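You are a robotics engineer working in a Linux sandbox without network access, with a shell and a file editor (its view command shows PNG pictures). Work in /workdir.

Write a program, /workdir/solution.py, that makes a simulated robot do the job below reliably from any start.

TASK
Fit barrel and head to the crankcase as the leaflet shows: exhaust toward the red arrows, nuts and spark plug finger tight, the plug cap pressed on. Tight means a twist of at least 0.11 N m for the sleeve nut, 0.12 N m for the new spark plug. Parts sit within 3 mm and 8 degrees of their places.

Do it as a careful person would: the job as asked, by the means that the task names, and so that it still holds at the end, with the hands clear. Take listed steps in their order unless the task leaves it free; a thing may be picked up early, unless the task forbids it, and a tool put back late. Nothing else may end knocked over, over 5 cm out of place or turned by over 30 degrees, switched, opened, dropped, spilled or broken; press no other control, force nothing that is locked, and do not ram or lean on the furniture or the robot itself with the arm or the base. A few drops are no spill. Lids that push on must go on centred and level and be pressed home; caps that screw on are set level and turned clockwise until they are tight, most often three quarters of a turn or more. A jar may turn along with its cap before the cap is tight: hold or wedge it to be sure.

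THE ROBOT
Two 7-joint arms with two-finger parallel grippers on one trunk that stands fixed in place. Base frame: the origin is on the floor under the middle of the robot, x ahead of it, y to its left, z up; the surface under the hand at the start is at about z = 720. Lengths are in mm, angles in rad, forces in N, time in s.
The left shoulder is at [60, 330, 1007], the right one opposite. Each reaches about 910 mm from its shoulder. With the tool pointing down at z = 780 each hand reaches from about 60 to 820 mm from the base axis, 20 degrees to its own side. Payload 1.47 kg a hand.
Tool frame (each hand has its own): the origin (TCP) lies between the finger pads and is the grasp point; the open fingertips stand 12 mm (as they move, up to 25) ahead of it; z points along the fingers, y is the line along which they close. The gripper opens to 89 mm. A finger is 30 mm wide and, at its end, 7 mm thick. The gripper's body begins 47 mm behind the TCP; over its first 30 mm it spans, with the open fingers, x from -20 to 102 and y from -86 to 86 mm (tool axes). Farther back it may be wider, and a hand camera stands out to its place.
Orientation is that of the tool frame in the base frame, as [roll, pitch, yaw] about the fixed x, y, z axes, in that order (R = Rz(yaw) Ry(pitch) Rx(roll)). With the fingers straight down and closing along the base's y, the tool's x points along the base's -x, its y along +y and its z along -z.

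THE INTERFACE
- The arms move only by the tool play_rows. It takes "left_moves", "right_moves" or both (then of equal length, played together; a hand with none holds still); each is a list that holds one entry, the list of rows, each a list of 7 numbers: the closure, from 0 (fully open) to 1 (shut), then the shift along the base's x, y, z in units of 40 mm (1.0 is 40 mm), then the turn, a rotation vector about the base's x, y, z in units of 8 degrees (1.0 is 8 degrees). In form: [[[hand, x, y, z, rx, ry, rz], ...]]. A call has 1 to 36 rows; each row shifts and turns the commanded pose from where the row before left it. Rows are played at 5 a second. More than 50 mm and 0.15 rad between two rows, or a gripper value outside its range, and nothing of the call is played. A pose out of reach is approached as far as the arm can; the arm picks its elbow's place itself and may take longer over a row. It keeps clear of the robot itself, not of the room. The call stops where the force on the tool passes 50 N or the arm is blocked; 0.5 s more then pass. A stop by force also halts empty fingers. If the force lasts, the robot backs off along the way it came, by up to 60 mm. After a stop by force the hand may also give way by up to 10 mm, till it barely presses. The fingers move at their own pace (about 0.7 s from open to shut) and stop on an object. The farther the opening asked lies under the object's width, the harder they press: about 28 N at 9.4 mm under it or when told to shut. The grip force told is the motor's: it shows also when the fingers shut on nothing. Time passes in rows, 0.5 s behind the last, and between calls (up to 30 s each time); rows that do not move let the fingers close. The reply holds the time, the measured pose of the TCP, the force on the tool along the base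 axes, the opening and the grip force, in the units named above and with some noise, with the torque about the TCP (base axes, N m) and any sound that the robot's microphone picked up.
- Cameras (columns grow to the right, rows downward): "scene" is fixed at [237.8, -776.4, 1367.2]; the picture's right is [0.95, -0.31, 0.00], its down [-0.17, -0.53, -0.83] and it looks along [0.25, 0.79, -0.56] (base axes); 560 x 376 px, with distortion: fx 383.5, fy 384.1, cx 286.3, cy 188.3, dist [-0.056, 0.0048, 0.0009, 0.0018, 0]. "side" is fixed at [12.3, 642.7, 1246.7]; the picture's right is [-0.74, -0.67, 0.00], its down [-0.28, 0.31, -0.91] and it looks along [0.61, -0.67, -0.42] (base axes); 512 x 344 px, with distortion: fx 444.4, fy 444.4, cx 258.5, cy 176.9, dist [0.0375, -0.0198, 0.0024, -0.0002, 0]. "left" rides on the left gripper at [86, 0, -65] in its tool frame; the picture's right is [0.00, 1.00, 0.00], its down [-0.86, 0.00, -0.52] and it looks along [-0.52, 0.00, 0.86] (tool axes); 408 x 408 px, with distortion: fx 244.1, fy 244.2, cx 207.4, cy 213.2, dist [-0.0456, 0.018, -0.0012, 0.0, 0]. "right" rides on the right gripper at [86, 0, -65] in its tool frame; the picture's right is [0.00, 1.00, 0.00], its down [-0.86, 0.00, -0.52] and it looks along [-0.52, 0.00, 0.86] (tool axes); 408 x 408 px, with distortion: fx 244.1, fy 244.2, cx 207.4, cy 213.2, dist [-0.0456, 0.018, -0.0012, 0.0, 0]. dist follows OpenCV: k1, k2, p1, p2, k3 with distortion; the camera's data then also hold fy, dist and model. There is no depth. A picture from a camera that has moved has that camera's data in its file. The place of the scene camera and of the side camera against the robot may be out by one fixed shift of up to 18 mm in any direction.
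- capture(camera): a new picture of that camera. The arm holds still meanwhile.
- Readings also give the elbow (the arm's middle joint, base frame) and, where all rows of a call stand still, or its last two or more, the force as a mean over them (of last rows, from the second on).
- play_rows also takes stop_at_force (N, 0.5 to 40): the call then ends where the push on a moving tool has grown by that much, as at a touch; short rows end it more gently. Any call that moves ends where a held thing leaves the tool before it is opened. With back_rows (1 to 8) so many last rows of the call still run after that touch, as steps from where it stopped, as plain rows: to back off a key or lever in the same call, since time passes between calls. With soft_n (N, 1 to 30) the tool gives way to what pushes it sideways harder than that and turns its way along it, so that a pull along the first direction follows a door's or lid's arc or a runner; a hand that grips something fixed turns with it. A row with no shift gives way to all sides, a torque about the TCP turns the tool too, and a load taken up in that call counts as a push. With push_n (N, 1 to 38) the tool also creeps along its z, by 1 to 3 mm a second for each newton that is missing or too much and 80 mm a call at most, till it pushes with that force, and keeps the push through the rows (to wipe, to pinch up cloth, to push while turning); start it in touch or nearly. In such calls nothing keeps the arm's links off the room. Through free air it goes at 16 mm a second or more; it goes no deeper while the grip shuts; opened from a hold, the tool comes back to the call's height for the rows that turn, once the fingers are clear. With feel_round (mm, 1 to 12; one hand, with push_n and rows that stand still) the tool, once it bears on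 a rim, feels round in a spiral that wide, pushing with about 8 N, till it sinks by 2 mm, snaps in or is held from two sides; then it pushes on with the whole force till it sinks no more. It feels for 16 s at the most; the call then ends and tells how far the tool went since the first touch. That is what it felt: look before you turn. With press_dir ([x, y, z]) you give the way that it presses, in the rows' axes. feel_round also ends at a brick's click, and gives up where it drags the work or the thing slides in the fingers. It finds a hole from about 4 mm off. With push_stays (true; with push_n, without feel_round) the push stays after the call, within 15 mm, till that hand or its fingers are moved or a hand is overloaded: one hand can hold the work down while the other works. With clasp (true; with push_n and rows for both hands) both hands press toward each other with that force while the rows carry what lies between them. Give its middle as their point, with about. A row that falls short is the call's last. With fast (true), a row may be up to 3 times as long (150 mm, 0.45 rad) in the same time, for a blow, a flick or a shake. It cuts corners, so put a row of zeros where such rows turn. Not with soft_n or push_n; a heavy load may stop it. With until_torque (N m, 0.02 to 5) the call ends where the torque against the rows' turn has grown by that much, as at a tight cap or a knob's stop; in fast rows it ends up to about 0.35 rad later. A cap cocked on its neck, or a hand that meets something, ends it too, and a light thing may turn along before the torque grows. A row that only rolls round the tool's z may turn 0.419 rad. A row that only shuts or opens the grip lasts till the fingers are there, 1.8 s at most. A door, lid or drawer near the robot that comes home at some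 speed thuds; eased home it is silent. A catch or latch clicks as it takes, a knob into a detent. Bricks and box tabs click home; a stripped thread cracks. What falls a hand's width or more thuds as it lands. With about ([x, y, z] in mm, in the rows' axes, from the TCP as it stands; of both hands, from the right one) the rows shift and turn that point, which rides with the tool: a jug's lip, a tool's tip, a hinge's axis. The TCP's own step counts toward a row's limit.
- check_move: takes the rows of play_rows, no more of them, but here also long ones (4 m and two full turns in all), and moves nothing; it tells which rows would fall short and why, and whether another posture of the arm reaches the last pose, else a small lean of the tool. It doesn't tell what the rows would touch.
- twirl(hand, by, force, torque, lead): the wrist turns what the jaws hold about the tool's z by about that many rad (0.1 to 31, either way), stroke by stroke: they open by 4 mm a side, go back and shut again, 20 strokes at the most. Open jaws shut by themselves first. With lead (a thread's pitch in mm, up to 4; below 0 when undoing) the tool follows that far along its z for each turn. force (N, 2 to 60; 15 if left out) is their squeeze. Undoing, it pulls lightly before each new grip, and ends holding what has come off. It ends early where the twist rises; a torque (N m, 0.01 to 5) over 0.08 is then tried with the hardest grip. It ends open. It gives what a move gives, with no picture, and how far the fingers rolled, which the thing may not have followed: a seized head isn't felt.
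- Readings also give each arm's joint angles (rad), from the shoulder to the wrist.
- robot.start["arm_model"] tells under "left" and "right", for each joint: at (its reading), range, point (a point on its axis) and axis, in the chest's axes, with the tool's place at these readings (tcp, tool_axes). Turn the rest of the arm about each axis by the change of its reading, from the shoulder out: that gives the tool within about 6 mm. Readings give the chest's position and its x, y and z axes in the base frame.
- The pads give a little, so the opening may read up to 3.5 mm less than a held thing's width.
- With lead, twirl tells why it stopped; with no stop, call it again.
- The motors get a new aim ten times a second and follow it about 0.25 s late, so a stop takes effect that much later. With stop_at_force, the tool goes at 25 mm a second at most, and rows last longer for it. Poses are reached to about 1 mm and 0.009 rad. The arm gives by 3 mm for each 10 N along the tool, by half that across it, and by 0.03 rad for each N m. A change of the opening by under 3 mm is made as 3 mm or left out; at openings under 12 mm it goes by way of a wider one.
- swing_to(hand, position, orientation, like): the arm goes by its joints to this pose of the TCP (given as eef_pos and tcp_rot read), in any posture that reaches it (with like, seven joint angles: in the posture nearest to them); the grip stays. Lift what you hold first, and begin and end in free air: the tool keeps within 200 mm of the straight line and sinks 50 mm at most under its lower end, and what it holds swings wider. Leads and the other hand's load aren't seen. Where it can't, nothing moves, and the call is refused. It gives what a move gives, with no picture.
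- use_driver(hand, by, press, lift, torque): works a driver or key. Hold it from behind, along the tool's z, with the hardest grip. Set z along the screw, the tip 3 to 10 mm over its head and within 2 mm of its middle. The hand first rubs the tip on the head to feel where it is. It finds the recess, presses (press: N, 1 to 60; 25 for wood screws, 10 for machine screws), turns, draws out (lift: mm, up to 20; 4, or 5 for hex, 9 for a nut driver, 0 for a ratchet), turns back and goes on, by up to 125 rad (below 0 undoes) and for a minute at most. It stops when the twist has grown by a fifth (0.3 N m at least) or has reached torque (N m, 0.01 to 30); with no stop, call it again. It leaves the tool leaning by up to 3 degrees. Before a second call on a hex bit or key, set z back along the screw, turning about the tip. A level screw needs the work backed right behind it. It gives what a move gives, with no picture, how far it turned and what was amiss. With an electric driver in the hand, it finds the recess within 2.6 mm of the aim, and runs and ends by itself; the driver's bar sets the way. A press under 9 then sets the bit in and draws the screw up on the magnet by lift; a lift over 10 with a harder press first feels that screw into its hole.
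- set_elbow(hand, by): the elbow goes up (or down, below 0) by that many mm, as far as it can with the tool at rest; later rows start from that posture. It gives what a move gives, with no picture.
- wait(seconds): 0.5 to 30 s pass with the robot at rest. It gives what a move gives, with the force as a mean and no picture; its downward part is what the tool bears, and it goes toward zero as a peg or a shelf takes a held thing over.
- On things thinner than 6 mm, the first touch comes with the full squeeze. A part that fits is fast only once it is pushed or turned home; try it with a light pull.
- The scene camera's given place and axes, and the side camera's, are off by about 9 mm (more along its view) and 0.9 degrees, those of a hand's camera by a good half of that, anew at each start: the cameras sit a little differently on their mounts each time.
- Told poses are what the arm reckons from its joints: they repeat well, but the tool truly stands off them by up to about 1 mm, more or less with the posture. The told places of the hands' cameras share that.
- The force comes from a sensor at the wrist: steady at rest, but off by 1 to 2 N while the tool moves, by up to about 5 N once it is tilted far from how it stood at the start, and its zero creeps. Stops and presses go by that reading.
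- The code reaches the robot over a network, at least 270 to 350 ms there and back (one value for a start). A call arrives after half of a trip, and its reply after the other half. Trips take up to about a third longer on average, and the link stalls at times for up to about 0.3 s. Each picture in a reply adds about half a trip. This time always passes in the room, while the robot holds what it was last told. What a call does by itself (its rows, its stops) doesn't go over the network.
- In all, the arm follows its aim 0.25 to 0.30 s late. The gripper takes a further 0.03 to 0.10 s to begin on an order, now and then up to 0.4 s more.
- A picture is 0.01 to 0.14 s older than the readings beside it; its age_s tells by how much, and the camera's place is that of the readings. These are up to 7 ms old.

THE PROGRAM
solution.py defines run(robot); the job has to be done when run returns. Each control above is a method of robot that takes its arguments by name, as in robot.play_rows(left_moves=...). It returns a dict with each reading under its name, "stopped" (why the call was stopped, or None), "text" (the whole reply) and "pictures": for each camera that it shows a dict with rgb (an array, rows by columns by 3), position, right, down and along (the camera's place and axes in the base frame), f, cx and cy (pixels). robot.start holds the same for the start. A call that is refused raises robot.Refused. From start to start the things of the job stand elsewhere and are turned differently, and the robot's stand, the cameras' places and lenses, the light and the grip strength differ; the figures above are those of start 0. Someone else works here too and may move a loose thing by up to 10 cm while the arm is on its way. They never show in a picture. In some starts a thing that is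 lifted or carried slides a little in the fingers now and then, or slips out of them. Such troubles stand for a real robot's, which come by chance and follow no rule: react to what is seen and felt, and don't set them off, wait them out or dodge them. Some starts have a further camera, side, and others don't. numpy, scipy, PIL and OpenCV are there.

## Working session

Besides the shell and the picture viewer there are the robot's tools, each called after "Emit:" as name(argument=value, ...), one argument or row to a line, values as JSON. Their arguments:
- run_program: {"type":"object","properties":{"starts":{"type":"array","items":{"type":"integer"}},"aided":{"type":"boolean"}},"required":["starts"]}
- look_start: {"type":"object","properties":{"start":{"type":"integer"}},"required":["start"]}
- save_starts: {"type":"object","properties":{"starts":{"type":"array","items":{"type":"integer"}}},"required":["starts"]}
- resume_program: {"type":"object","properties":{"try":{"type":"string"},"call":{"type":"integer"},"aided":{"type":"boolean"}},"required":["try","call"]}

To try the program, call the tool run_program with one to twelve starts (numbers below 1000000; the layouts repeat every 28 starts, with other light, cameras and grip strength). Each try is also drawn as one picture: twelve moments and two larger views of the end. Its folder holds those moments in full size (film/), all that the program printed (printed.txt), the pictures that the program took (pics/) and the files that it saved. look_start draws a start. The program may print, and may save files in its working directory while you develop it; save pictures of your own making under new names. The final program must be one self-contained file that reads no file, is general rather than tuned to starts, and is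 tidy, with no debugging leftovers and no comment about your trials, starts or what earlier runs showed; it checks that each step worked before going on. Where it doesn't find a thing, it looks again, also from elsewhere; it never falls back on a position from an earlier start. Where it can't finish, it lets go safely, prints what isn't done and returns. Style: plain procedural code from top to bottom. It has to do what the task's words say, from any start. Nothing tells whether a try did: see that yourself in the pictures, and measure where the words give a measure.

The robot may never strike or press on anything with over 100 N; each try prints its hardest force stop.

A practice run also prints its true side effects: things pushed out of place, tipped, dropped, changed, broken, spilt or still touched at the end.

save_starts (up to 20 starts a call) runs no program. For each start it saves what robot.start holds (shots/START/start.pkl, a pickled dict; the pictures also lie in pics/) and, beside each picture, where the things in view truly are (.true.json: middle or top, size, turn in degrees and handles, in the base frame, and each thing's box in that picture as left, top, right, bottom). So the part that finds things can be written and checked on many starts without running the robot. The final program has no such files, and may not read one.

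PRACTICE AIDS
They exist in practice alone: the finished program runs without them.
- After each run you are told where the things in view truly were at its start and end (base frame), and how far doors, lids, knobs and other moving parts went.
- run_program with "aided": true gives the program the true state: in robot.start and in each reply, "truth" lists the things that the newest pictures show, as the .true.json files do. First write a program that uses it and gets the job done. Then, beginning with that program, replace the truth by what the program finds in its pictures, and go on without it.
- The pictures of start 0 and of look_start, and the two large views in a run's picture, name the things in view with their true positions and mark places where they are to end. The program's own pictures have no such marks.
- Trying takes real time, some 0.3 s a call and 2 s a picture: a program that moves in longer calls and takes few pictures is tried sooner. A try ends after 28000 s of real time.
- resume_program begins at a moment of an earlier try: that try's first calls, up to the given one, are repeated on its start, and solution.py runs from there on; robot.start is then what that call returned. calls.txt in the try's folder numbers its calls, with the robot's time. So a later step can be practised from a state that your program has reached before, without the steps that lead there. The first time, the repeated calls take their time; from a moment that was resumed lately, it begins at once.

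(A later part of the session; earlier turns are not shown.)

```bash
cd /workdir && ls && ls src dev && wc -l src/* dev/*.py && cat src/a_base.py
```

```text
dev
pics
runs
shots
solution.py
src
start0
truth.txt
dev:
__pycache__
base.py
build.py
dv.py
ex.py
geo.py
kin.py
lay.py
lib.py
m1.py
m10.py
m2.py
m3.py
m4.py
m5.py
m6.py
m7.py
m8.py
m9.py
mock.py
mount0.pkl
off.py
off0_left.npy
off0_right.npy
show.py
t1.py
t_ik.py
t_plan.py
t_rough.py
wrap.py
x_survey.py

src:
a_base.py
b_vision.py
c_plan.py
d_find.py
y_main.py
   397 src/a_base.py
   281 src/b_vision.py
   278 src/c_plan.py
   107 src/d_find.py
    11 src/y_main.py
    50 dev/base.py
     4 dev/build.py
    50 dev/dv.py
    43 dev/ex.py
    84 dev/geo.py
    52 dev/kin.py
    17 dev/lay.py
   134 dev/lib.py
    17 dev/m1.py
    13 dev/m10.py
    32 dev/m2.py
    13 dev/m3.py
    34 dev/m4.py
     7 dev/m5.py
    18 dev/m6.py
    13 dev/m7.py
    21 dev/m8.py
     9 dev/m9.py
    23 dev/mock.py
    22 dev/off.py
    18 dev/show.py
    10 dev/t1.py
    14 dev/t_ik.py
    22 dev/t_plan.py
    10 dev/t_rough.py
    48 dev/wrap.py
    37 dev/x_survey.py
  1889 total
import cv2
import numpy as np
from scipy.ndimage import map_coordinates
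from scipy.sparse.csgraph import dijkstra
from scipy.spatial.transform import Rotation

HANDS = ('left', 'right')
UP = np.array([0., 0., 1.])
OPEN = 88.8
CAMERA = np.array([86., 0., -65.])

# Heights in the base frame (mm).
BENCH, BOARD, PLATE, DECK, STUD_TOP = 720., 732., 740., 827.6, 938.
BARREL_TOP, HEAD_FOOT = 901., 902.8
STUDS = np.array([(27., 27., 0.), (27., -27., 0.), (-27., 27., 0.), (-27., -27., 0.)])

# What is known of the robot and the room; filled in as the job goes on.
W = {}


class Trouble(Exception):
    """A step did not work out; it may be tried again."""


# ---------------------------------------------------------------- geometry

def turn(axis, degrees):
    return Rotation.from_rotvec(np.multiply.outer(np.radians(degrees), axis)).as_matrix()


def rotvec(R):
    return Rotation.from_matrix(R).as_rotvec()


def unit(v):
    return v / (np.linalg.norm(v, axis=-1, keepdims=True) + 1e-12)


def heading(v):
    return np.degrees(np.arctan2(v[1], v[0]))


def align(a, b):
    """The shortest turn that takes direction a to b."""
    axis = np.cross(a, b)
    return Rotation.from_rotvec(unit(axis) * np.arctan2(np.linalg.norm(axis), a @ b)).as_matrix()


def tool(yaw, tilt=0.):
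    """Fingers down, camera on the side that yaw points to; a tilt leans the fingers that way."""
    return turn(UP, yaw) @ turn([0, -1, 0], tilt) @ np.diag([1., -1., -1.])


def tip(width):
    """How far the fingertips stand ahead of the TCP at this opening."""
    return np.sqrt(55 ** 2 - (width / 2 - 8.935) ** 2) - 29.84


def at(x, y, z):
    """A place given relative to the crankcase (x away from the exhaust side), at height z."""
    centre, R = W['engine']
    return R @ [x, y, 0.] + [centre[0], centre[1], z]


# -------------------------------------------------------------- kinematics

def learn_arms(start):
    chest, axes = np.array(start['chest position']), np.array(start['chest axes']).T
    W['arm'] = {}
    for hand in HANDS:
        model = start['arm_model'][hand]
        axis = unit(np.array(model['axis']) @ axes.T)
        cross = np.cross(np.eye(3), axis[:, None])
        low, high = np.array(model['range']).T
        W['arm'][hand] = dict(at=np.array(model['at']), low=low + 0.03, high=high - 0.03, axis=axis, cross=cross,
                              square=cross @ cross, point=np.array(model['point']) @ axes.T + chest,
                              tcp=axes @ model['tcp'] + chest, R=axes @ np.array(model['tool_axes']).T)


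def shoulder(hand):
    return W['arm'][hand]['point'][0]


def forward(hand, q):
    """Tool places and axes, joint places and axes, for rows of joint angles."""
    arm = W['arm'][hand]
    change = (q - arm['at'])[:, :, None, None]
    turns = np.eye(3) + np.sin(change) * arm['cross'] + (1 - np.cos(change)) * arm['square']
    R, shift = np.tile(np.eye(3), (len(q), 1, 1)), np.zeros((len(q), 3))
    points, axes = np.empty((2, len(q), 7, 3))
    for i in range(7):
        points[:, i], axes[:, i] = R @ arm['point'][i] + shift, R @ arm['axis'][i]
        R = R @ turns[:, i]
        shift = points[:, i] - R @ arm['point'][i]
    return R @ arm['tcp'] + shift, R @ arm['R'], points, axes


def strain(hand, q):
    """How awkward postures are (elbow or wrist rolled, joints near their ends), and the slope of that."""
    arm = W['arm'][hand]
    weight, off = np.array([0, 0, 1., 0, 0.5, 0, 0.02]), q - [0, 0, -0.3, 0, 0, 0, 0]
    over = np.maximum(q - arm['high'] + 0.45, 0) + np.minimum(q - arm['low'] - 0.3, 0)
    return (weight * off ** 2 + 6 * over ** 2).sum(1), weight * off + 6 * over


def inverse(hand, p, R, q=None, steps=12):
    """Joint angles for rows of poses, and how far they fall short: as rows would move from q, else the easiest."""
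    arm = W['arm'][hand]
    free = q is None
    if free:
        out = p - shoulder(hand)
        q = np.tile([0, 0.2, -0.3, 1.7, 0, 1.0, 0], (len(p), 1))
        q[:, 0] = np.arctan2(out[:, 1], out[:, 0]) * arm['axis'][0, 2] + 0.3
        _, seed, _, axes = forward(hand, q)
        twist = seed.transpose(0, 2, 1) @ R
        q[:, 6] = np.arctan2(twist[:, 1, 0] - twist[:, 0, 1], twist[:, 0, 0] + twist[:, 1, 1])
        q[:, 6] *= np.sign(axes[0, 6] @ seed[0, :, 2])
        steps = 36
    q = np.array(np.broadcast_to(q, (len(p), 7)))
    for step in range(steps + 1):
        here, Rh, points, axes = forward(hand, q)
        error = np.c_[p - here, 300 * rotvec(R @ Rh.transpose(0, 2, 1))]
        if step == steps or (not free and np.abs(error).max() < 0.05):
            break
        J = np.concatenate([np.cross(axes, here[:, None] - points), 300 * axes], 2)
        damped = J.transpose(0, 2, 1) @ J + np.eye(6) * (30 + 40 * np.linalg.norm(error, axis=1))[:, None, None]
        pull = -0.3 * strain(hand, q)[1] if free and 4 < step < steps - 8 else 0 * q
        change = pull + (J @ np.linalg.solve(damped, (error - np.einsum('nj,njk->nk', pull, J))[..., None]))[..., 0]
        q = q + change * np.minimum(1, 0.4 / (np.abs(change).max(1, keepdims=True) + 1e-9))
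        if free and step < 12:
            q[:, 6] = (q[:, 6] + np.pi) % (2 * np.pi) - np.pi
        else:
            q = np.clip(q, arm['low'], arm['high'])
    return q, np.linalg.norm(error, axis=1)


def usable(hand, q):
    """Whether postures leave room for small corrections: the elbow not straight, no joint at its end."""
    arm = W['arm'][hand]
    return (q[:, 3] > 0.6) & (q > arm['low'] + 0.06).all(1) & (q < arm['high'] - 0.06).all(1)


# -------------------------------------------------------------- clearances

def block(centre, half_x, half_y, top, bottom=0., corner=0., R=None):
    """An upright box with rounded corners, lined up with the crankcase unless R is given."""
    R = W['engine'][1] if R is None else R
    return [centre[0], centre[1], R[0, 0], R[1, 0], half_x - corner, half_y - corner, corner, bottom, top]


def fixtures():
    """The board and what is fixed on and around it, by name."""
    found = {'bench': block(at(0, 0, 0), 2000, 2000, BENCH),
             'board': block(at(-30, 0, 0), 165, 390, BOARD),
             'plate': block(at(0, 0, 0), 75, 90, PLATE),
             'case': block(at(0, 0, 0), 54, 42, DECK, corner=12),
             'shaft': block(at(0, -6, 0), 12, 74, 792, 760),
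             'shelf': block(at(450, 25, 0), 257, 385, 850, 805),
             'on shelf': block(at(500, 25, 0), 255, 385, 1050, 805),
             'left clutter': block(at(100, 800, 0), 300, 290, 930),
             'right clutter': block(at(0, -900, 0), 300, 290, 830),
             'far clutter': block(at(400, -600, 0), 260, 260, 790, corner=70),
             'stand': block([-100, 0], 250, 700, 750, R=np.eye(3)),
             'holder': block(at(-57, -180, 0), 12, 12, 749, corner=12)}
    for k, (x, y) in enumerate([(1, 0), (-1, 0), (0, 1), (0, -1)]):
        found['jig %d' % k] = block(at(81 * x, 96 * y, 0), 5 + 16 * abs(y), 5 + 16 * abs(x), 739)
        found['peg %d' % k] = block(at(70, -160 - 50 * k, 0), 6, 6, 743, corner=6)
    for top, below in ((875, 850), (905, 875), (945, 905), (1000, 945), (1070, 1000), (1160, 1070)):
        found['leaflet %d' % top] = block(at(W['leaflet'] + 100 + (below - 850) / 3, 195, 0), 100, 217, top, 850)
    for hand in HANDS:
        found[hand + ' arm base'] = block(shoulder(hand), 70, 70, 1080, corner=70)
    for name, y in (('base gasket', 185), ('head gasket', 300)):
        found['rails of ' + name] = block(at(70, y, 0), 35, 30, 744)
    return found


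def part_block(part):
    p, R, kind = part['p'], part['R'], KINDS[part['kind']]
    if 'radius' not in kind:
        (x0, y0, _), (x1, y1, z1) = kind['box']
        return block(p + R @ [(x0 + x1) / 2, 0, 0], (x1 - x0) / 2, (y1 - y0) / 2, p[2] + z1, corner=8, R=R)
    half, radius, rise, run = kind['box'][1][2], kind['radius'], abs(R[2, 2]), np.hypot(*R[:2, 2])
    return block(p, half * run + radius * rise, radius, p[2] + half * rise + radius * run, corner=2,
                 R=turn(UP, heading(R[:, 2])))


def obstacles(without=None, unseen=True):
    """The fixtures, the engine as far as it is built, the loose parts but for one, and room not yet looked into."""
    loose = [part_block(part) for part in W['loose'] if part is not without]
    return np.array([*W['fixtures'].values(), *W['built'].values(), *loose, *W['unseen'] * unseen])


def other_arm(hand, q=None):
    """Blocks round the other arm, as it stands or in posture q."""
    p, _, points, _ = (v[0] for v in forward(other(hand), (joints(other(hand)) if q is None else q)[None]))
    balls = [(p + 95 * UP, 125)] + [(points[4] + share * (points[3] - points[4]), 70) for share in (0, 0.35, 0.7, 1)]
    return np.array([block(middle, r, r, middle[2] + r, middle[2] - r, r, np.eye(3)) for middle, r in balls])


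def gaps(balls, radii, blocks, far=40.):
    """For sets of balls (sets, balls, 3), the gap that each ball leaves to the nearest block, if that is not far."""
    low, high = balls.min((0, 1)) - radii.max() - far, balls.max((0, 1)) + radii.max() + far
    least = np.full(balls.shape[:2], far + radii.max(), np.float32)
    x, y, z = np.moveaxis(balls.astype(np.float32), 2, 0)
    for cx, cy, cos, sin, hx, hy, corner, bottom, top in blocks.astype(np.float32):
        size = np.array([abs(cos) * hx + abs(sin) * hy, abs(sin) * hx + abs(cos) * hy]) + corner
        if top < low[2] or np.any([cx, cy] + size < low[:2]) or np.any([cx, cy] - size > high[:2]):
            continue
        a = np.abs((x - cx) * cos + (y - cy) * sin) - hx
        b = np.abs((y - cy) * cos - (x - cx) * sin) - hy
        side = np.hypot(np.maximum(a, 0), np.maximum(b, 0)) + np.minimum(np.maximum(a, b), 0) - corner
        over = np.maximum(z - top, bottom - z)
        least = np.minimum(least, np.hypot(np.maximum(side, 0), np.maximum(over, 0))
                           + np.minimum(np.maximum(side, over), 0))
    return least - radii


def hand_balls(width):
    """Balls (x, y, z, radius; tool frame) that cover the gripper; all but the fingers' include a margin."""
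    half, end, swing = width / 2, tip(width), 0.85 * (1 - width / OPEN)
    balls = [(x, half + y, end - z, 0) for x in (-15, -7.5, 0, 7.5, 15)
             for y, z in ((0, 0), (7, 0), (7, 7), (12, 14), (12, 24), (12, 36), (0, 12))]
    root = np.array([half + 9, end - 46])
    bend = [28 + 52 * np.cos(swing) - 23 * np.sin(swing), -92 + 52 * np.sin(swing) + 23 * np.cos(swing)]
    balls += [(0, *(root + t * (bend - root)), r) for t, r in ((0, 15), (0.5, 13), (1, 13))]
    balls += [(0, 34, -70, 28), (0, 26, -100, 35), (0, 16, -135, 41), (0, 48, -54, 11), (-46, 12, -90, 16),
              (-46, 12, -114, 16), (14, 22, -55, 13), (-14, 22, -55, 13)]
    balls += [(x, -y, z, r) for x, y, z, r in balls]
    balls += [(0, 0, -70, 28), (94, 0, -83, 29), (62, 0, -108, 14), (0, 0, -175, 48), (0, 0, -215, 48),
              (0, 0, -255, 50)]
    return np.array(balls, float)


def load_balls(hand):
    """Balls (tool frame) over the faces of what the hand holds."""
    held = W['held']
    if not held or held['hand'] != hand:
        return np.zeros((0, 4))
    grid = np.meshgrid(*[np.linspace(a, b, int((b - a) / 24) + 2) for a, b in zip(*KINDS[held['kind']]['box'])])
    points = np.stack(grid, -1).reshape(-1, 3) @ held['R'].T + held['p']
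    return np.c_[points, np.zeros(len(points))]


def hand_gap(p, R, balls, blocks):
    return gaps(p[:, None] + balls[:, :3] @ R.transpose(0, 2, 1), balls[:, 3], blocks).min(1)


def arm_gap(hand, q, blocks):
    points = forward(hand, q)[2]
    share = np.linspace(0, 1, 5)[:, None]
    balls = points[:, None, 4] * (1 - share) + points[:, None, 3] * share
    return gaps(balls, np.array([68., 60, 60, 62, 70]), blocks).min(1)


# ------------------------------------------------------------------ moving

def other(hand):
    return HANDS[hand == HANDS[0]]


def pose(hand):
    now = W['now']
    return np.array(now[hand + '_eef_pos'], float), Rotation.from_euler('xyz', now[hand + '_tcp_rot']).as_matrix()


def joints(hand):
    return np.array(W['now'][hand + '_joint angles'], float)


def opening(hand):
    return W['now'][hand + '_gripper_width']


def call(name, **arguments):
    try:
        W['now'] = getattr(W['robot'], name)(**arguments)
    except W['robot'].Refused as refusal:
        raise Trouble('%s was refused: %s' % (name, refusal))
    return W['now']['stopped']


def play(hand, steps, **options):
    """Plays steps of (shift in mm, rotation vector in rad); returns why they were stopped, if so."""
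    closure = float(np.clip(1 - W['asked'][hand] / OPEN, 0, 1))
    rows = [[closure, *map(float, np.divide(d, 40)), *map(float, np.degrees(v) / 8)] for d, v in steps]
    for first in range(0, len(rows), 36):
        if call('play_rows', **{hand + '_moves': [rows[first:first + 36]]}, **options):
            break
    return W['now']['stopped']


def jaws(hand, width):
    W['asked'][hand] = width
    play(hand, [(np.zeros(3), np.zeros(3))] * 2)


def move(hand, p, R=None, step=30., **options):
    """A straight move; returns why it was stopped, if so."""
    here, Rh = pose(hand)
    d, v = p - here, np.zeros(3) if R is None else rotvec(R @ Rh.T)
    n = int(max(1, np.ceil(np.linalg.norm(d) / step), np.ceil(np.linalg.norm(v) / 0.12)))
    return play(hand, [(d / n, v / n)] * n, **options)


def shift(hand, d, **options):
    return move(hand, pose(hand)[0] + d, **options)


def must_move(hand, p, R=None, **options):
    stopped = move(hand, p, R, **options)
    if stopped or np.linalg.norm(pose(hand)[0] - p) > 8:
        raise Trouble('the %s hand did not get where it was sent (%s)' % (hand, stopped))


def settle(hand, point, place, R, within=0.4):
    """Brings a point of the tool frame to a place as exactly as the joints' steps allow."""
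    for attempt in range(14):
        p, Rh = pose(hand)
        error = place - p - Rh @ point
        angle = rotvec(R @ Rh.T)
        if np.hypot(*error[:2]) < within * (1 + attempt / 14) and abs(error[2]) < 0.7 and np.abs(angle).max() < 0.006:
            return
        if attempt == 0:
            must_move(hand, place - R @ point, R, step=15)
        else:
            dither = W['dice'].normal(0, 0.001, 3)
            must_move(hand, p + 0.7 * error, Rotation.from_rotvec(0.6 * angle + dither).as_matrix() @ Rh)


def swing(hand, q, p=None, R=None, splits=2):
    """A joint move to posture q; a wide one is made in parts, so that it keeps to the way that was checked."""
    way, axes = forward(hand, np.linspace(joints(hand), q, 9))[:2]
    goal, Rg = (way[-1], axes[-1]) if p is None else (p, R)
    wide = (np.linalg.norm(way - np.linspace(way[0], way[-1], 9), axis=1).max() > 140
            or way[:, 2].min() < min(way[0, 2], way[-1, 2]) - 30)
    if not (wide and splits):
        try:
            stopped = call('swing_to', hand=hand, position=goal.tolist(), like=q.tolist(),
                           orientation=Rotation.from_matrix(Rg).as_euler('xyz').tolist())
        except Trouble:
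            if not splits:
                raise
        else:
            if stopped or np.linalg.norm(pose(hand)[0] - goal) > (25 if p is None else 8):
                raise Trouble('the %s arm did not get where it was sent (%s)' % (hand, stopped))
            return
    swing(hand, (joints(hand) + q) / 2, splits=splits - 1)
    swing(hand, q, p, R, splits - 1)


def posture_gaps(hand, q, balls, blocks):
    return np.minimum(hand_gap(*forward(hand, q)[:2], balls, blocks), arm_gap(hand, q, blocks))


def free_way(hand, a, b, balls, blocks):
    """Whether a joint move keeps its distance from all blocks; near its two ends a smaller one will do."""
    length = np.abs(b - a).max()
    way = np.linspace(0, 1, int(length / 0.03) + 4)
    gap = posture_gaps(hand, a + np.outer(way, b - a), balls, blocks)
    return np.all(gap >= np.minimum(18, np.minimum(gap[0] + 40 * length * way, gap[-1] + 40 * length * (1 - way)) - 2))


def travel(hand, q, p=None, R=None):
    """Takes the arm to posture q (that of pose p, R), by the shortest free way over postures drawn by lot."""
    start, blocks, dice = joints(hand), np.vstack([obstacles(), other_arm(hand)]), W['dice']
    balls = np.vstack([hand_balls(max(opening(hand), 12)), load_balls(hand)])
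    if free_way(hand, start, q, balls, blocks):
        return swing(hand, q, p, R)
    seeds = np.linspace(start, q, 5)[dice.choice(5, 150, p=[0.3, 0.1, 0.2, 0.1, 0.3])]
    places, axes = forward(hand, seeds)[:2]
    away = dice.random((150, 1)) * UP - dice.random((150, 1)) * axes[:, :, 2] + dice.normal(0, 0.35, (150, 3))
    places += unit(away) * dice.uniform(4, 17, (150, 1)) ** 2
    places[:, 2] = np.minimum(places[:, 2], 1170)
    stops = np.vstack([W['home'][hand], inverse(hand, places, axes, seeds, 15)[0]])
    stops = np.vstack([start, q, stops[usable(hand, stops) & (posture_gaps(hand, stops, balls, blocks) > 8)]])
    lengths, checked = np.abs(stops[:, None] - stops).max(2) + 0.7, set()
    while len(checked) < 500:
        before, way = dijkstra(lengths, indices=1, return_predecessors=True)[1], [0]
        if before[0] < 0:
            break
        while way[-1] != 1:
            way.append(before[way[-1]])
        for a, b in sorted(set(zip(way, way[1:])) - checked, key=min):
            checked |= {(a, b)}
            if not free_way(hand, stops[a], stops[b], balls, blocks):
                lengths[a, b] = lengths[b, a] = np.inf
                break
        else:
            for stop in way[1:-1]:
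                swing(hand, stops[stop])
            return swing(hand, q, p, R)
    raise Trouble('no free way for the %s arm' % hand)


def park(hand):
    if np.abs(joints(hand) - W['home'][hand]).max() > 0.25:
        travel(hand, W['home'][hand])
```

```bash
cd /workdir && cat src/b_vision.py
```

```text
# ---------------------------------------------------------------- pictures

def as_view(picture, hand=None):
    """A picture with its camera's place and axes; a hand's camera is placed by its measured mount."""
    u, _, v = np.linalg.svd(np.array([picture['right'], picture['down'], picture['along']], float).T)
    view = dict(rgb=picture['rgb'].astype(np.float32), place=np.array(picture['position'], float), axes=u @ v,
                K=np.array([[picture['f'], 0, picture['cx']], [0, picture.get('fy', picture['f']), picture['cy']],
                            [0, 0, 1]]), dist=np.array(picture.get('dist', [0] * 5), float), hand=hand)
    view['hidden'] = np.zeros(view['rgb'].shape[:2], np.uint8)
    if hand:
        view['tool'], view['width'] = pose(hand), opening(hand)
        if hand in W['mount']:
            mount(view, *W['mount'][hand])
        hide_fingers(view)
    return view


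def mount(view, place, axes):
    p, R = view['tool']
    view['place'], view['axes'] = p + R @ place, R @ axes


def hide_fingers(view):
    p, R = view['tool']
    half, end = view['width'] / 2, tip(view['width'])
    view['hidden'][:] = 0
    for side in (1, -1):
        for corners in (((0, 1), (7, 1), (0, 18), (7, 18)), ((0, 15), (12, 15), (0, 50), (12, 50)),
                        ((0, 42), (17, 42), (0, 70), (50, 70))):
            points = np.array([(x, side * (half + y), end - z) for x in (-15.5, 15.5) for y, z in corners])
            hull = cv2.convexHull(np.round(project(view, points @ R.T + p)).astype(np.int32))
            cv2.fillConvexPoly(view['hidden'], hull, 1)
    view['hidden'] = cv2.dilate(view['hidden'], np.ones((5, 5), np.uint8))


def look(camera):
    return as_view(W['robot'].capture(camera=camera)['pictures'][camera], camera if camera in HANDS else None)


def project(view, points):
    local = (points - view['place']) @ view['axes']
    x, y = np.moveaxis(local[..., :2] / np.maximum(local[..., 2:], 5), -1, 0)
    k1, k2, p1, p2, k3 = view['dist']
    r2 = np.minimum(x * x + y * y, 3)
    scale, K = 1 + r2 * (k1 + r2 * (k2 + r2 * k3)), view['K']
    return np.stack([K[0, 0] * (x * scale + 2 * p1 * x * y + p2 * (r2 + 2 * x * x)) + K[0, 2],
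                     K[1, 1] * (y * scale + p1 * (r2 + 2 * y * y) + 2 * p2 * x * y) + K[1, 2]], -1)


def on_level(view, pixels, z):
    """Where the rays through these pixels meet the height z."""
    flat = cv2.undistortPoints(np.reshape(pixels, (-1, 1, 2)).astype(float), view['K'], view['dist'])[:, 0]
    rays = np.c_[flat, np.ones(len(flat))] @ view['axes'].T
    return view['place'] + rays * ((z - view['place'][2]) / np.minimum(rays[:, 2], -1e-3))[:, None]


def in_sight(view, pixels):
    rows, columns = view['hidden'].shape
    u, v = np.moveaxis(np.round(pixels).astype(int), -1, 0)
    return ((u > 2) & (v > 2) & (u < columns - 3) & (v < rows - 3)
            & (view['hidden'][v.clip(0, rows - 1), u.clip(0, columns - 1)] == 0))


def sample(image, pixels):
    return map_coordinates(image, [pixels[..., 1], pixels[..., 0]], order=1, mode='nearest')


def channel(view, kind):
    """An image in which things of one kind are bright; the board's wood, lit or shaded, is about nil."""
    if kind not in view:
        r, g, b = np.moveaxis(view['rgb'] / W['wood'].get(view['hand'], WOOD), 2, 0)
        view[kind] = {'light': lambda: 12 * np.sqrt(view['rgb'].mean(2)), 'dark': lambda: -channel(view, 'light'),
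                      'any': lambda: channel(view, 'light'),
                      'brass': lambda: (r + g) / 2 - b, 'red': lambda: r - g, 'green': lambda: 1.3 * g - r - 0.3 * b,
                      'orange': lambda: r - (g + b) / 2, 'steel': lambda: b - r}[kind]()
    return view[kind]


WOOD = np.array([1.22, 1.03, 0.75], np.float32)


# ------------------------------------------------------------------ shapes
# A flat shape is rows of (point, outward direction) along level edges; a solid one is a list of convex pieces.

def line(a, b, out, count):
    share = (np.arange(count)[:, None] + 0.5) / count
    return np.c_[np.array(a) * (1 - share) + np.array(b) * share, np.tile(out, (count, 1))]


def ring(radius, z=0., count=24, middle=(0, 0, 0)):
    """A disc's edge, or with a negative radius a hole's."""
    out = turn(UP, (np.arange(count) + 0.5) * 360 / count)[:, :, 0]
    return np.c_[out * abs(radius) + middle + z * UP, out * np.sign(radius)]


def rectangle(half_x, half_y, corner, z=0., count=10):
    edges = []
    for k, (a, b) in enumerate([(half_x, half_y), (half_y, half_x)] * 2):
        side = line([a, corner - b + 1, z], [a, b - corner - 1, z], [1, 0, 0], count)
        if corner:
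            side = np.vstack([side, ring(corner, z, 12, (a - corner, b - corner, 0))[:3]])
        edges.append((side.reshape(-1, 3) @ turn(UP, 90 * k).T).reshape(-1, 6))
    return np.vstack(edges)


def stud_holes(z=0.):
    return np.vstack([ring(-4.3, z, 12, stud) for stud in STUDS])


def fin(start, end, y, z):
    count = max(2, int((end - start) / 5))
    ends = [[x, y, z, out, 0, 0] for x, out in ((start, -1), (end, 1)) if abs(x) != 22] * 2
    return np.vstack([line([start + 1, y + 1.2 * s, z], [end - 1, y + 1.2 * s, z], [0, s, 0], count)
                      for s in (1, -1)] + [ends])


def prism(profile, sides=20):
    """The convex body with these (radius, height) along its z."""
    out = turn(UP, np.arange(sides) * 360 / sides)[:, :, 0]
    return np.vstack([out * radius + z * UP for radius, z in profile])


def edge_points(view, shape, p, R):
    """Points of a shape's outline in its own frame, and the outward direction of each in the picture."""
    if not isinstance(shape, list):
        points, out = shape[:, :3] @ R.T + p, shape[:, 3:6] @ R.T
        pixels = project(view, points)
        along = shape[:, 6:] if shape.shape[1] > 6 else np.cross(shape[:, 3:6], UP)
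        normal = unit(project(view, points + 0.2 * along @ R.T) - pixels)[:, ::-1] * [1, -1]
        return shape[:, :3], normal * np.sign(((project(view, points + 0.2 * out) - pixels) * normal).sum(1))[:, None]
    corners = [project(view, piece @ R.T + p).astype(np.float32) for piece in shape]
    hulls = [cv2.convexHull(c, returnPoints=False)[:, 0] for c in corners]
    points, normals = [], []
    for k, (piece, pixels, hull) in enumerate(zip(shape, corners, hulls)):
        loop = np.r_[hull, hull[0]]
        sides = np.diff(pixels[loop], axis=0)
        way = np.r_[0, np.cumsum(np.linalg.norm(sides, axis=1))]
        marks = np.arange(0.5, way[-1], max(2., way[-1] / 90))
        side = np.searchsorted(way, marks) - 1
        share = ((marks - way[side]) / (way[side + 1] - way[side]))[:, None]
        spots = pixels[loop[side]] + share * sides[side]
        keep = [all(cv2.pointPolygonTest(corners[j][hulls[j]], tuple(map(float, spot)), True) < -1
                    for j in range(len(shape)) if j != k) for spot in spots]
        points.append((piece[loop[side]] * (1 - share) + piece[loop[side + 1]] * share)[keep])
        normals.append((unit(sides[side])[:, ::-1] * [1, -1])[keep])
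    return np.vstack(points), np.vstack(normals)


def find_edges(view, kind, pixels, normals, span):
    """The steepest fall of a channel (of 'any': fall or rise) along each normal, and its strength."""
    steps = np.arange(-span - 1, span + 1.01, 0.25)
    track = pixels[:, None] + steps[:, None] * normals[:, None]
    across = (normals[:, ::-1] * [1, -1])[:, None]
    values = sum(sample(channel(view, kind), track + k * across) for k in (-0.8, 0, 0.8)) / 3
    fall = (values[:, :-6] - values[:, 6:]) * in_sight(view, track[:, 3:-3])
    fall = np.abs(fall) if kind == 'any' else fall
    best = fall[:, 1:-1].argmax(1) + 1
    strength = fall[np.arange(len(best)), best]
    weight = np.maximum(fall - 0.5 * strength[:, None], 0) * (np.abs(np.arange(fall.shape[1]) - best[:, None]) <= 6)
    found = pixels + normals * ((weight * steps[3:-3]).sum(1) / (weight.sum(1) + 1e-9))[:, None]
    clean = (best > 1) & (best < fall.shape[1] - 2) & in_sight(view, found - normals) & in_sight(view, found + normals)
    return found, strength * clean


def match(view, shape, kind, p, R, span):
    """Pairs points of the shape with edges in the picture; also tells how many were in sight."""
    points, normals = edge_points(view, shape, p, R)
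    pixels = project(view, points @ R.T + p)
    seen = in_sight(view, pixels)
    if seen.sum() < 4:
        return points[:0], normals[:0], pixels[:0], 0
    found, strength = find_edges(view, kind, pixels[seen], normals[seen], span)
    good = strength > max(0.25 * np.percentile(strength, 70), 1.5)
    return points[seen][good], normals[seen][good], found[good], seen.sum()


LEVEL = (20, 20, 0, 0, 0, 20)
FREE = (20, 20, 20, 20, 20, 20)


def fit(views, shape, kind, p, R, doubt=LEVEL, spans=(8, 5, 3, 2), basis=np.eye(3)):
    """Fits a shape's pose to pictures. doubt: how far (mm, degrees, in the basis) the guess may be out.

    Returns the place, the axes and the share of the outline in sight that lies on edges."""
    free = np.flatnonzero(doubt)
    doubt, x = np.array(doubt, float)[free], np.zeros(len(free))

    def moved(x):
        full = np.zeros(6)
        full[free] = x
        return p + basis @ full[:3], Rotation.from_rotvec(basis @ np.radians(full[3:])).as_matrix() @ R

    def misses(x):
        place, axes = moved(x)
        return np.concatenate([((project(view, points @ axes.T + place) - found) * normals).sum(1)
                               for view, (points, normals, found, _) in zip(views, pairs)])

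    for span in spans:
        pairs = [match(view, shape, kind, *moved(x), span) for view in views]
        if sum(len(pair[0]) for pair in pairs) < 8:
            return (*moved(x), 0.)
        for _ in range(4):
            miss = misses(x)
            J = np.array([misses(x + 0.02 * step) - miss for step in np.eye(len(x))]).T / 0.02
            weight = 1 / (1 + (miss / max(span / 5, 0.4)) ** 2)
            x = x - np.linalg.solve(J.T * weight @ J + np.diag(1 / doubt ** 2), J.T * weight @ miss + x / doubt ** 2)
    return (*moved(x), (np.abs(misses(x)) < 0.7).sum() / max(sum(pair[3] for pair in pairs), 12))


PLATE_EDGE = rectangle(75, 90, 0, count=25)
PLATE_BODY = [np.array([(x, y, z) for x in (-75., 75.) for y in (-90, 90) for z in (-8, 0)])]
STUD_TIPS = [prism([(4, -24), (4, -1), (3, 0)]) + stud for stud in STUDS]
BARREL = np.vstack([rectangle(44.9, 44.9, 16), ring(-23.4, count=40), stud_holes()])
BOSS = np.vstack([ring(13.7, 37.2, 40), ring(-7.15, 37.2, 30)])
HEAD = np.vstack([BOSS] + [fin(*sorted((s * 22, s * 43.7)), y, 27.6) for s in (1, -1) for y in (0, 7.96, -7.96)]
                 + [fin(a, b, s * y, z) for s in (1, -1) for a, b, y, z in (
                     (-19.8, 19.8, 15.9, 27.6), (34, 43.7, 15.9, 27.6), (-43.7, -34, 15.9, 27.6),
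                     (-14.2, 14.2, 23.8, 27.6), (-15.2, 15.2, 32.8, 24.4), (-38, 38, 40.85, 24.4))])
WASHER = np.vstack([ring(8.4), ring(-4.4, count=16)])
NUT = [prism([(8.05, -17), (8.05, 17)], 6)]
PLUG = [prism([(5.2, -33.5), (5.3, -21.8)]), prism([(9.2, -21.8), (9.2, -14.8)]),
        prism([(12.1, -14.8), (12.1, -4.8)], 6), prism([(5.7, -4.8), (5.4, 24), (3.5, 26.3)]),
        prism([(2.4, 26), (2.4, 33.5)])]
CAP = [prism([(10, -26), (10, 17), (6.5, 21)])]


def gasket(half, corner, bore):
    return np.vstack([rectangle(half, half, corner), ring(-bore, count=40), stud_holes()])


def rod(radius, half):
    return (-radius, -radius, -half), (radius, radius, half)


# Each kind of part: its outline, the channel that shows it, its box, its width in the fingers, and the height of its
# origin when it rests on a top (rest), first meets what it slides onto (entry), is let go there (low) and is home.
KINDS = {
    'base gasket': dict(shape=gasket(40, 12, 27.3), colour='green', box=((-40, -40, -1.5), (40, 40, 0)), width=80,
                        rest=1.5, entry=939.5, low=897, home=829.1),
    'barrel': dict(shape=BARREL, colour='light', box=((-70, -45, -83), (45, 45, 0)), width=27,
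                   rest=83, entry=1010, low=BARREL_TOP, home=BARREL_TOP),
    'head gasket': dict(shape=gasket(38, 11, 23.8), colour='orange', box=((-38, -38, -1.5), (38, 38, 0)), width=76,
                        rest=1.5, entry=939.5, low=913.5, home=HEAD_FOOT),
    'head': dict(shape=HEAD, colour='light', box=((-45, -45, 0), (45, 45, 37.2)), width=85,
                 rest=0, entry=STUD_TOP, low=HEAD_FOOT, home=HEAD_FOOT),
    'washer': dict(shape=WASHER, colour='steel', box=((-8.4, -8.4, -1.6), (8.4, 8.4, 0)), width=16.8,
                   rest=1.6, entry=939.6, low=935.5, home=918.1),
    'nut': dict(shape=NUT, colour='brass', box=rod(8, 17), width=16, radius=8, hold=10,
                rest=7, entry=955, low=947.5, home=935.4),
    'plug': dict(shape=PLUG, colour='steel', box=rod(12, 33.5), width=11.2, radius=12, hold=17,
                 rest=10.5, entry=973.5, low=966, home=961.8),
    'cap': dict(shape=CAP, colour='red', box=rod(10, 26), width=20, radius=10, hold=8,
                rest=10, entry=1021.3, low=992, home=986)}


def finger_edges(width):
    """The straight edges that the two fingers show to the hand's camera, in the tool frame."""
    half, end, edges = width / 2, tip(width), []
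    for side in ([1, 1, 1], [1, -1, 1]):
        for a, b, out, count in (((10, 0.11, -2.14), (-8, 0.11, -2.14), (0, -1, 0), 12),
                                 ((-14.93, 0.13, -8), (-14.93, 0.13, -27), (0, -1, 0), 12),
                                 ((15.61, 6.8, -7), (15.61, 6.8, -16), (0, 1, 0), 10),
                                 ((14.76, 3, -2.44), (14.76, 6, -2.44), (0, 0, 1), 8),
                                 ((7.62, 13.75, -20), (7.62, 13.75, -35), (0, 1, 0), 10)):
            a, b = (np.add(point, [0, half, end]) * side for point in (a, b))
            edges.append(np.c_[line(a, b, np.multiply(out, side), count), np.tile(unit(b - a), (count, 1))])
    return np.vstack(edges)


def mount_from_fingers(view):
    """The camera's place and axes in the tool frame, from where it sees the fingers, and how well they fit."""
    p, R = view['tool']
    own = dict(view, place=R.T @ (view['place'] - p), axes=R.T @ view['axes'], hidden=0 * view['hidden'])
    shape, ray = finger_edges(view['width']), unit(15 * UP - own['place'])
    guesses = [fit([own], shape, 'dark', far * ray + high * np.cross(ray, [0, 1, 0]) + [0, side, 0], np.eye(3),
                   (8, 8, 8, 0, 0, 0), (9, 6, 3)) for far in (-14, -5, 5, 14) for high in (-5, 0, 5) for side in (-4, 4)]
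    best = max(guesses, key=lambda guess: guess[2])[0]
    shifted, turned, score = fit([own], shape, 'dark', best, np.eye(3), (8, 8, 8, 1.5, 1.5, 1.5), (4, 2, 2))
    return turned.T @ (own['place'] - shifted), turned.T @ own['axes'], score
```

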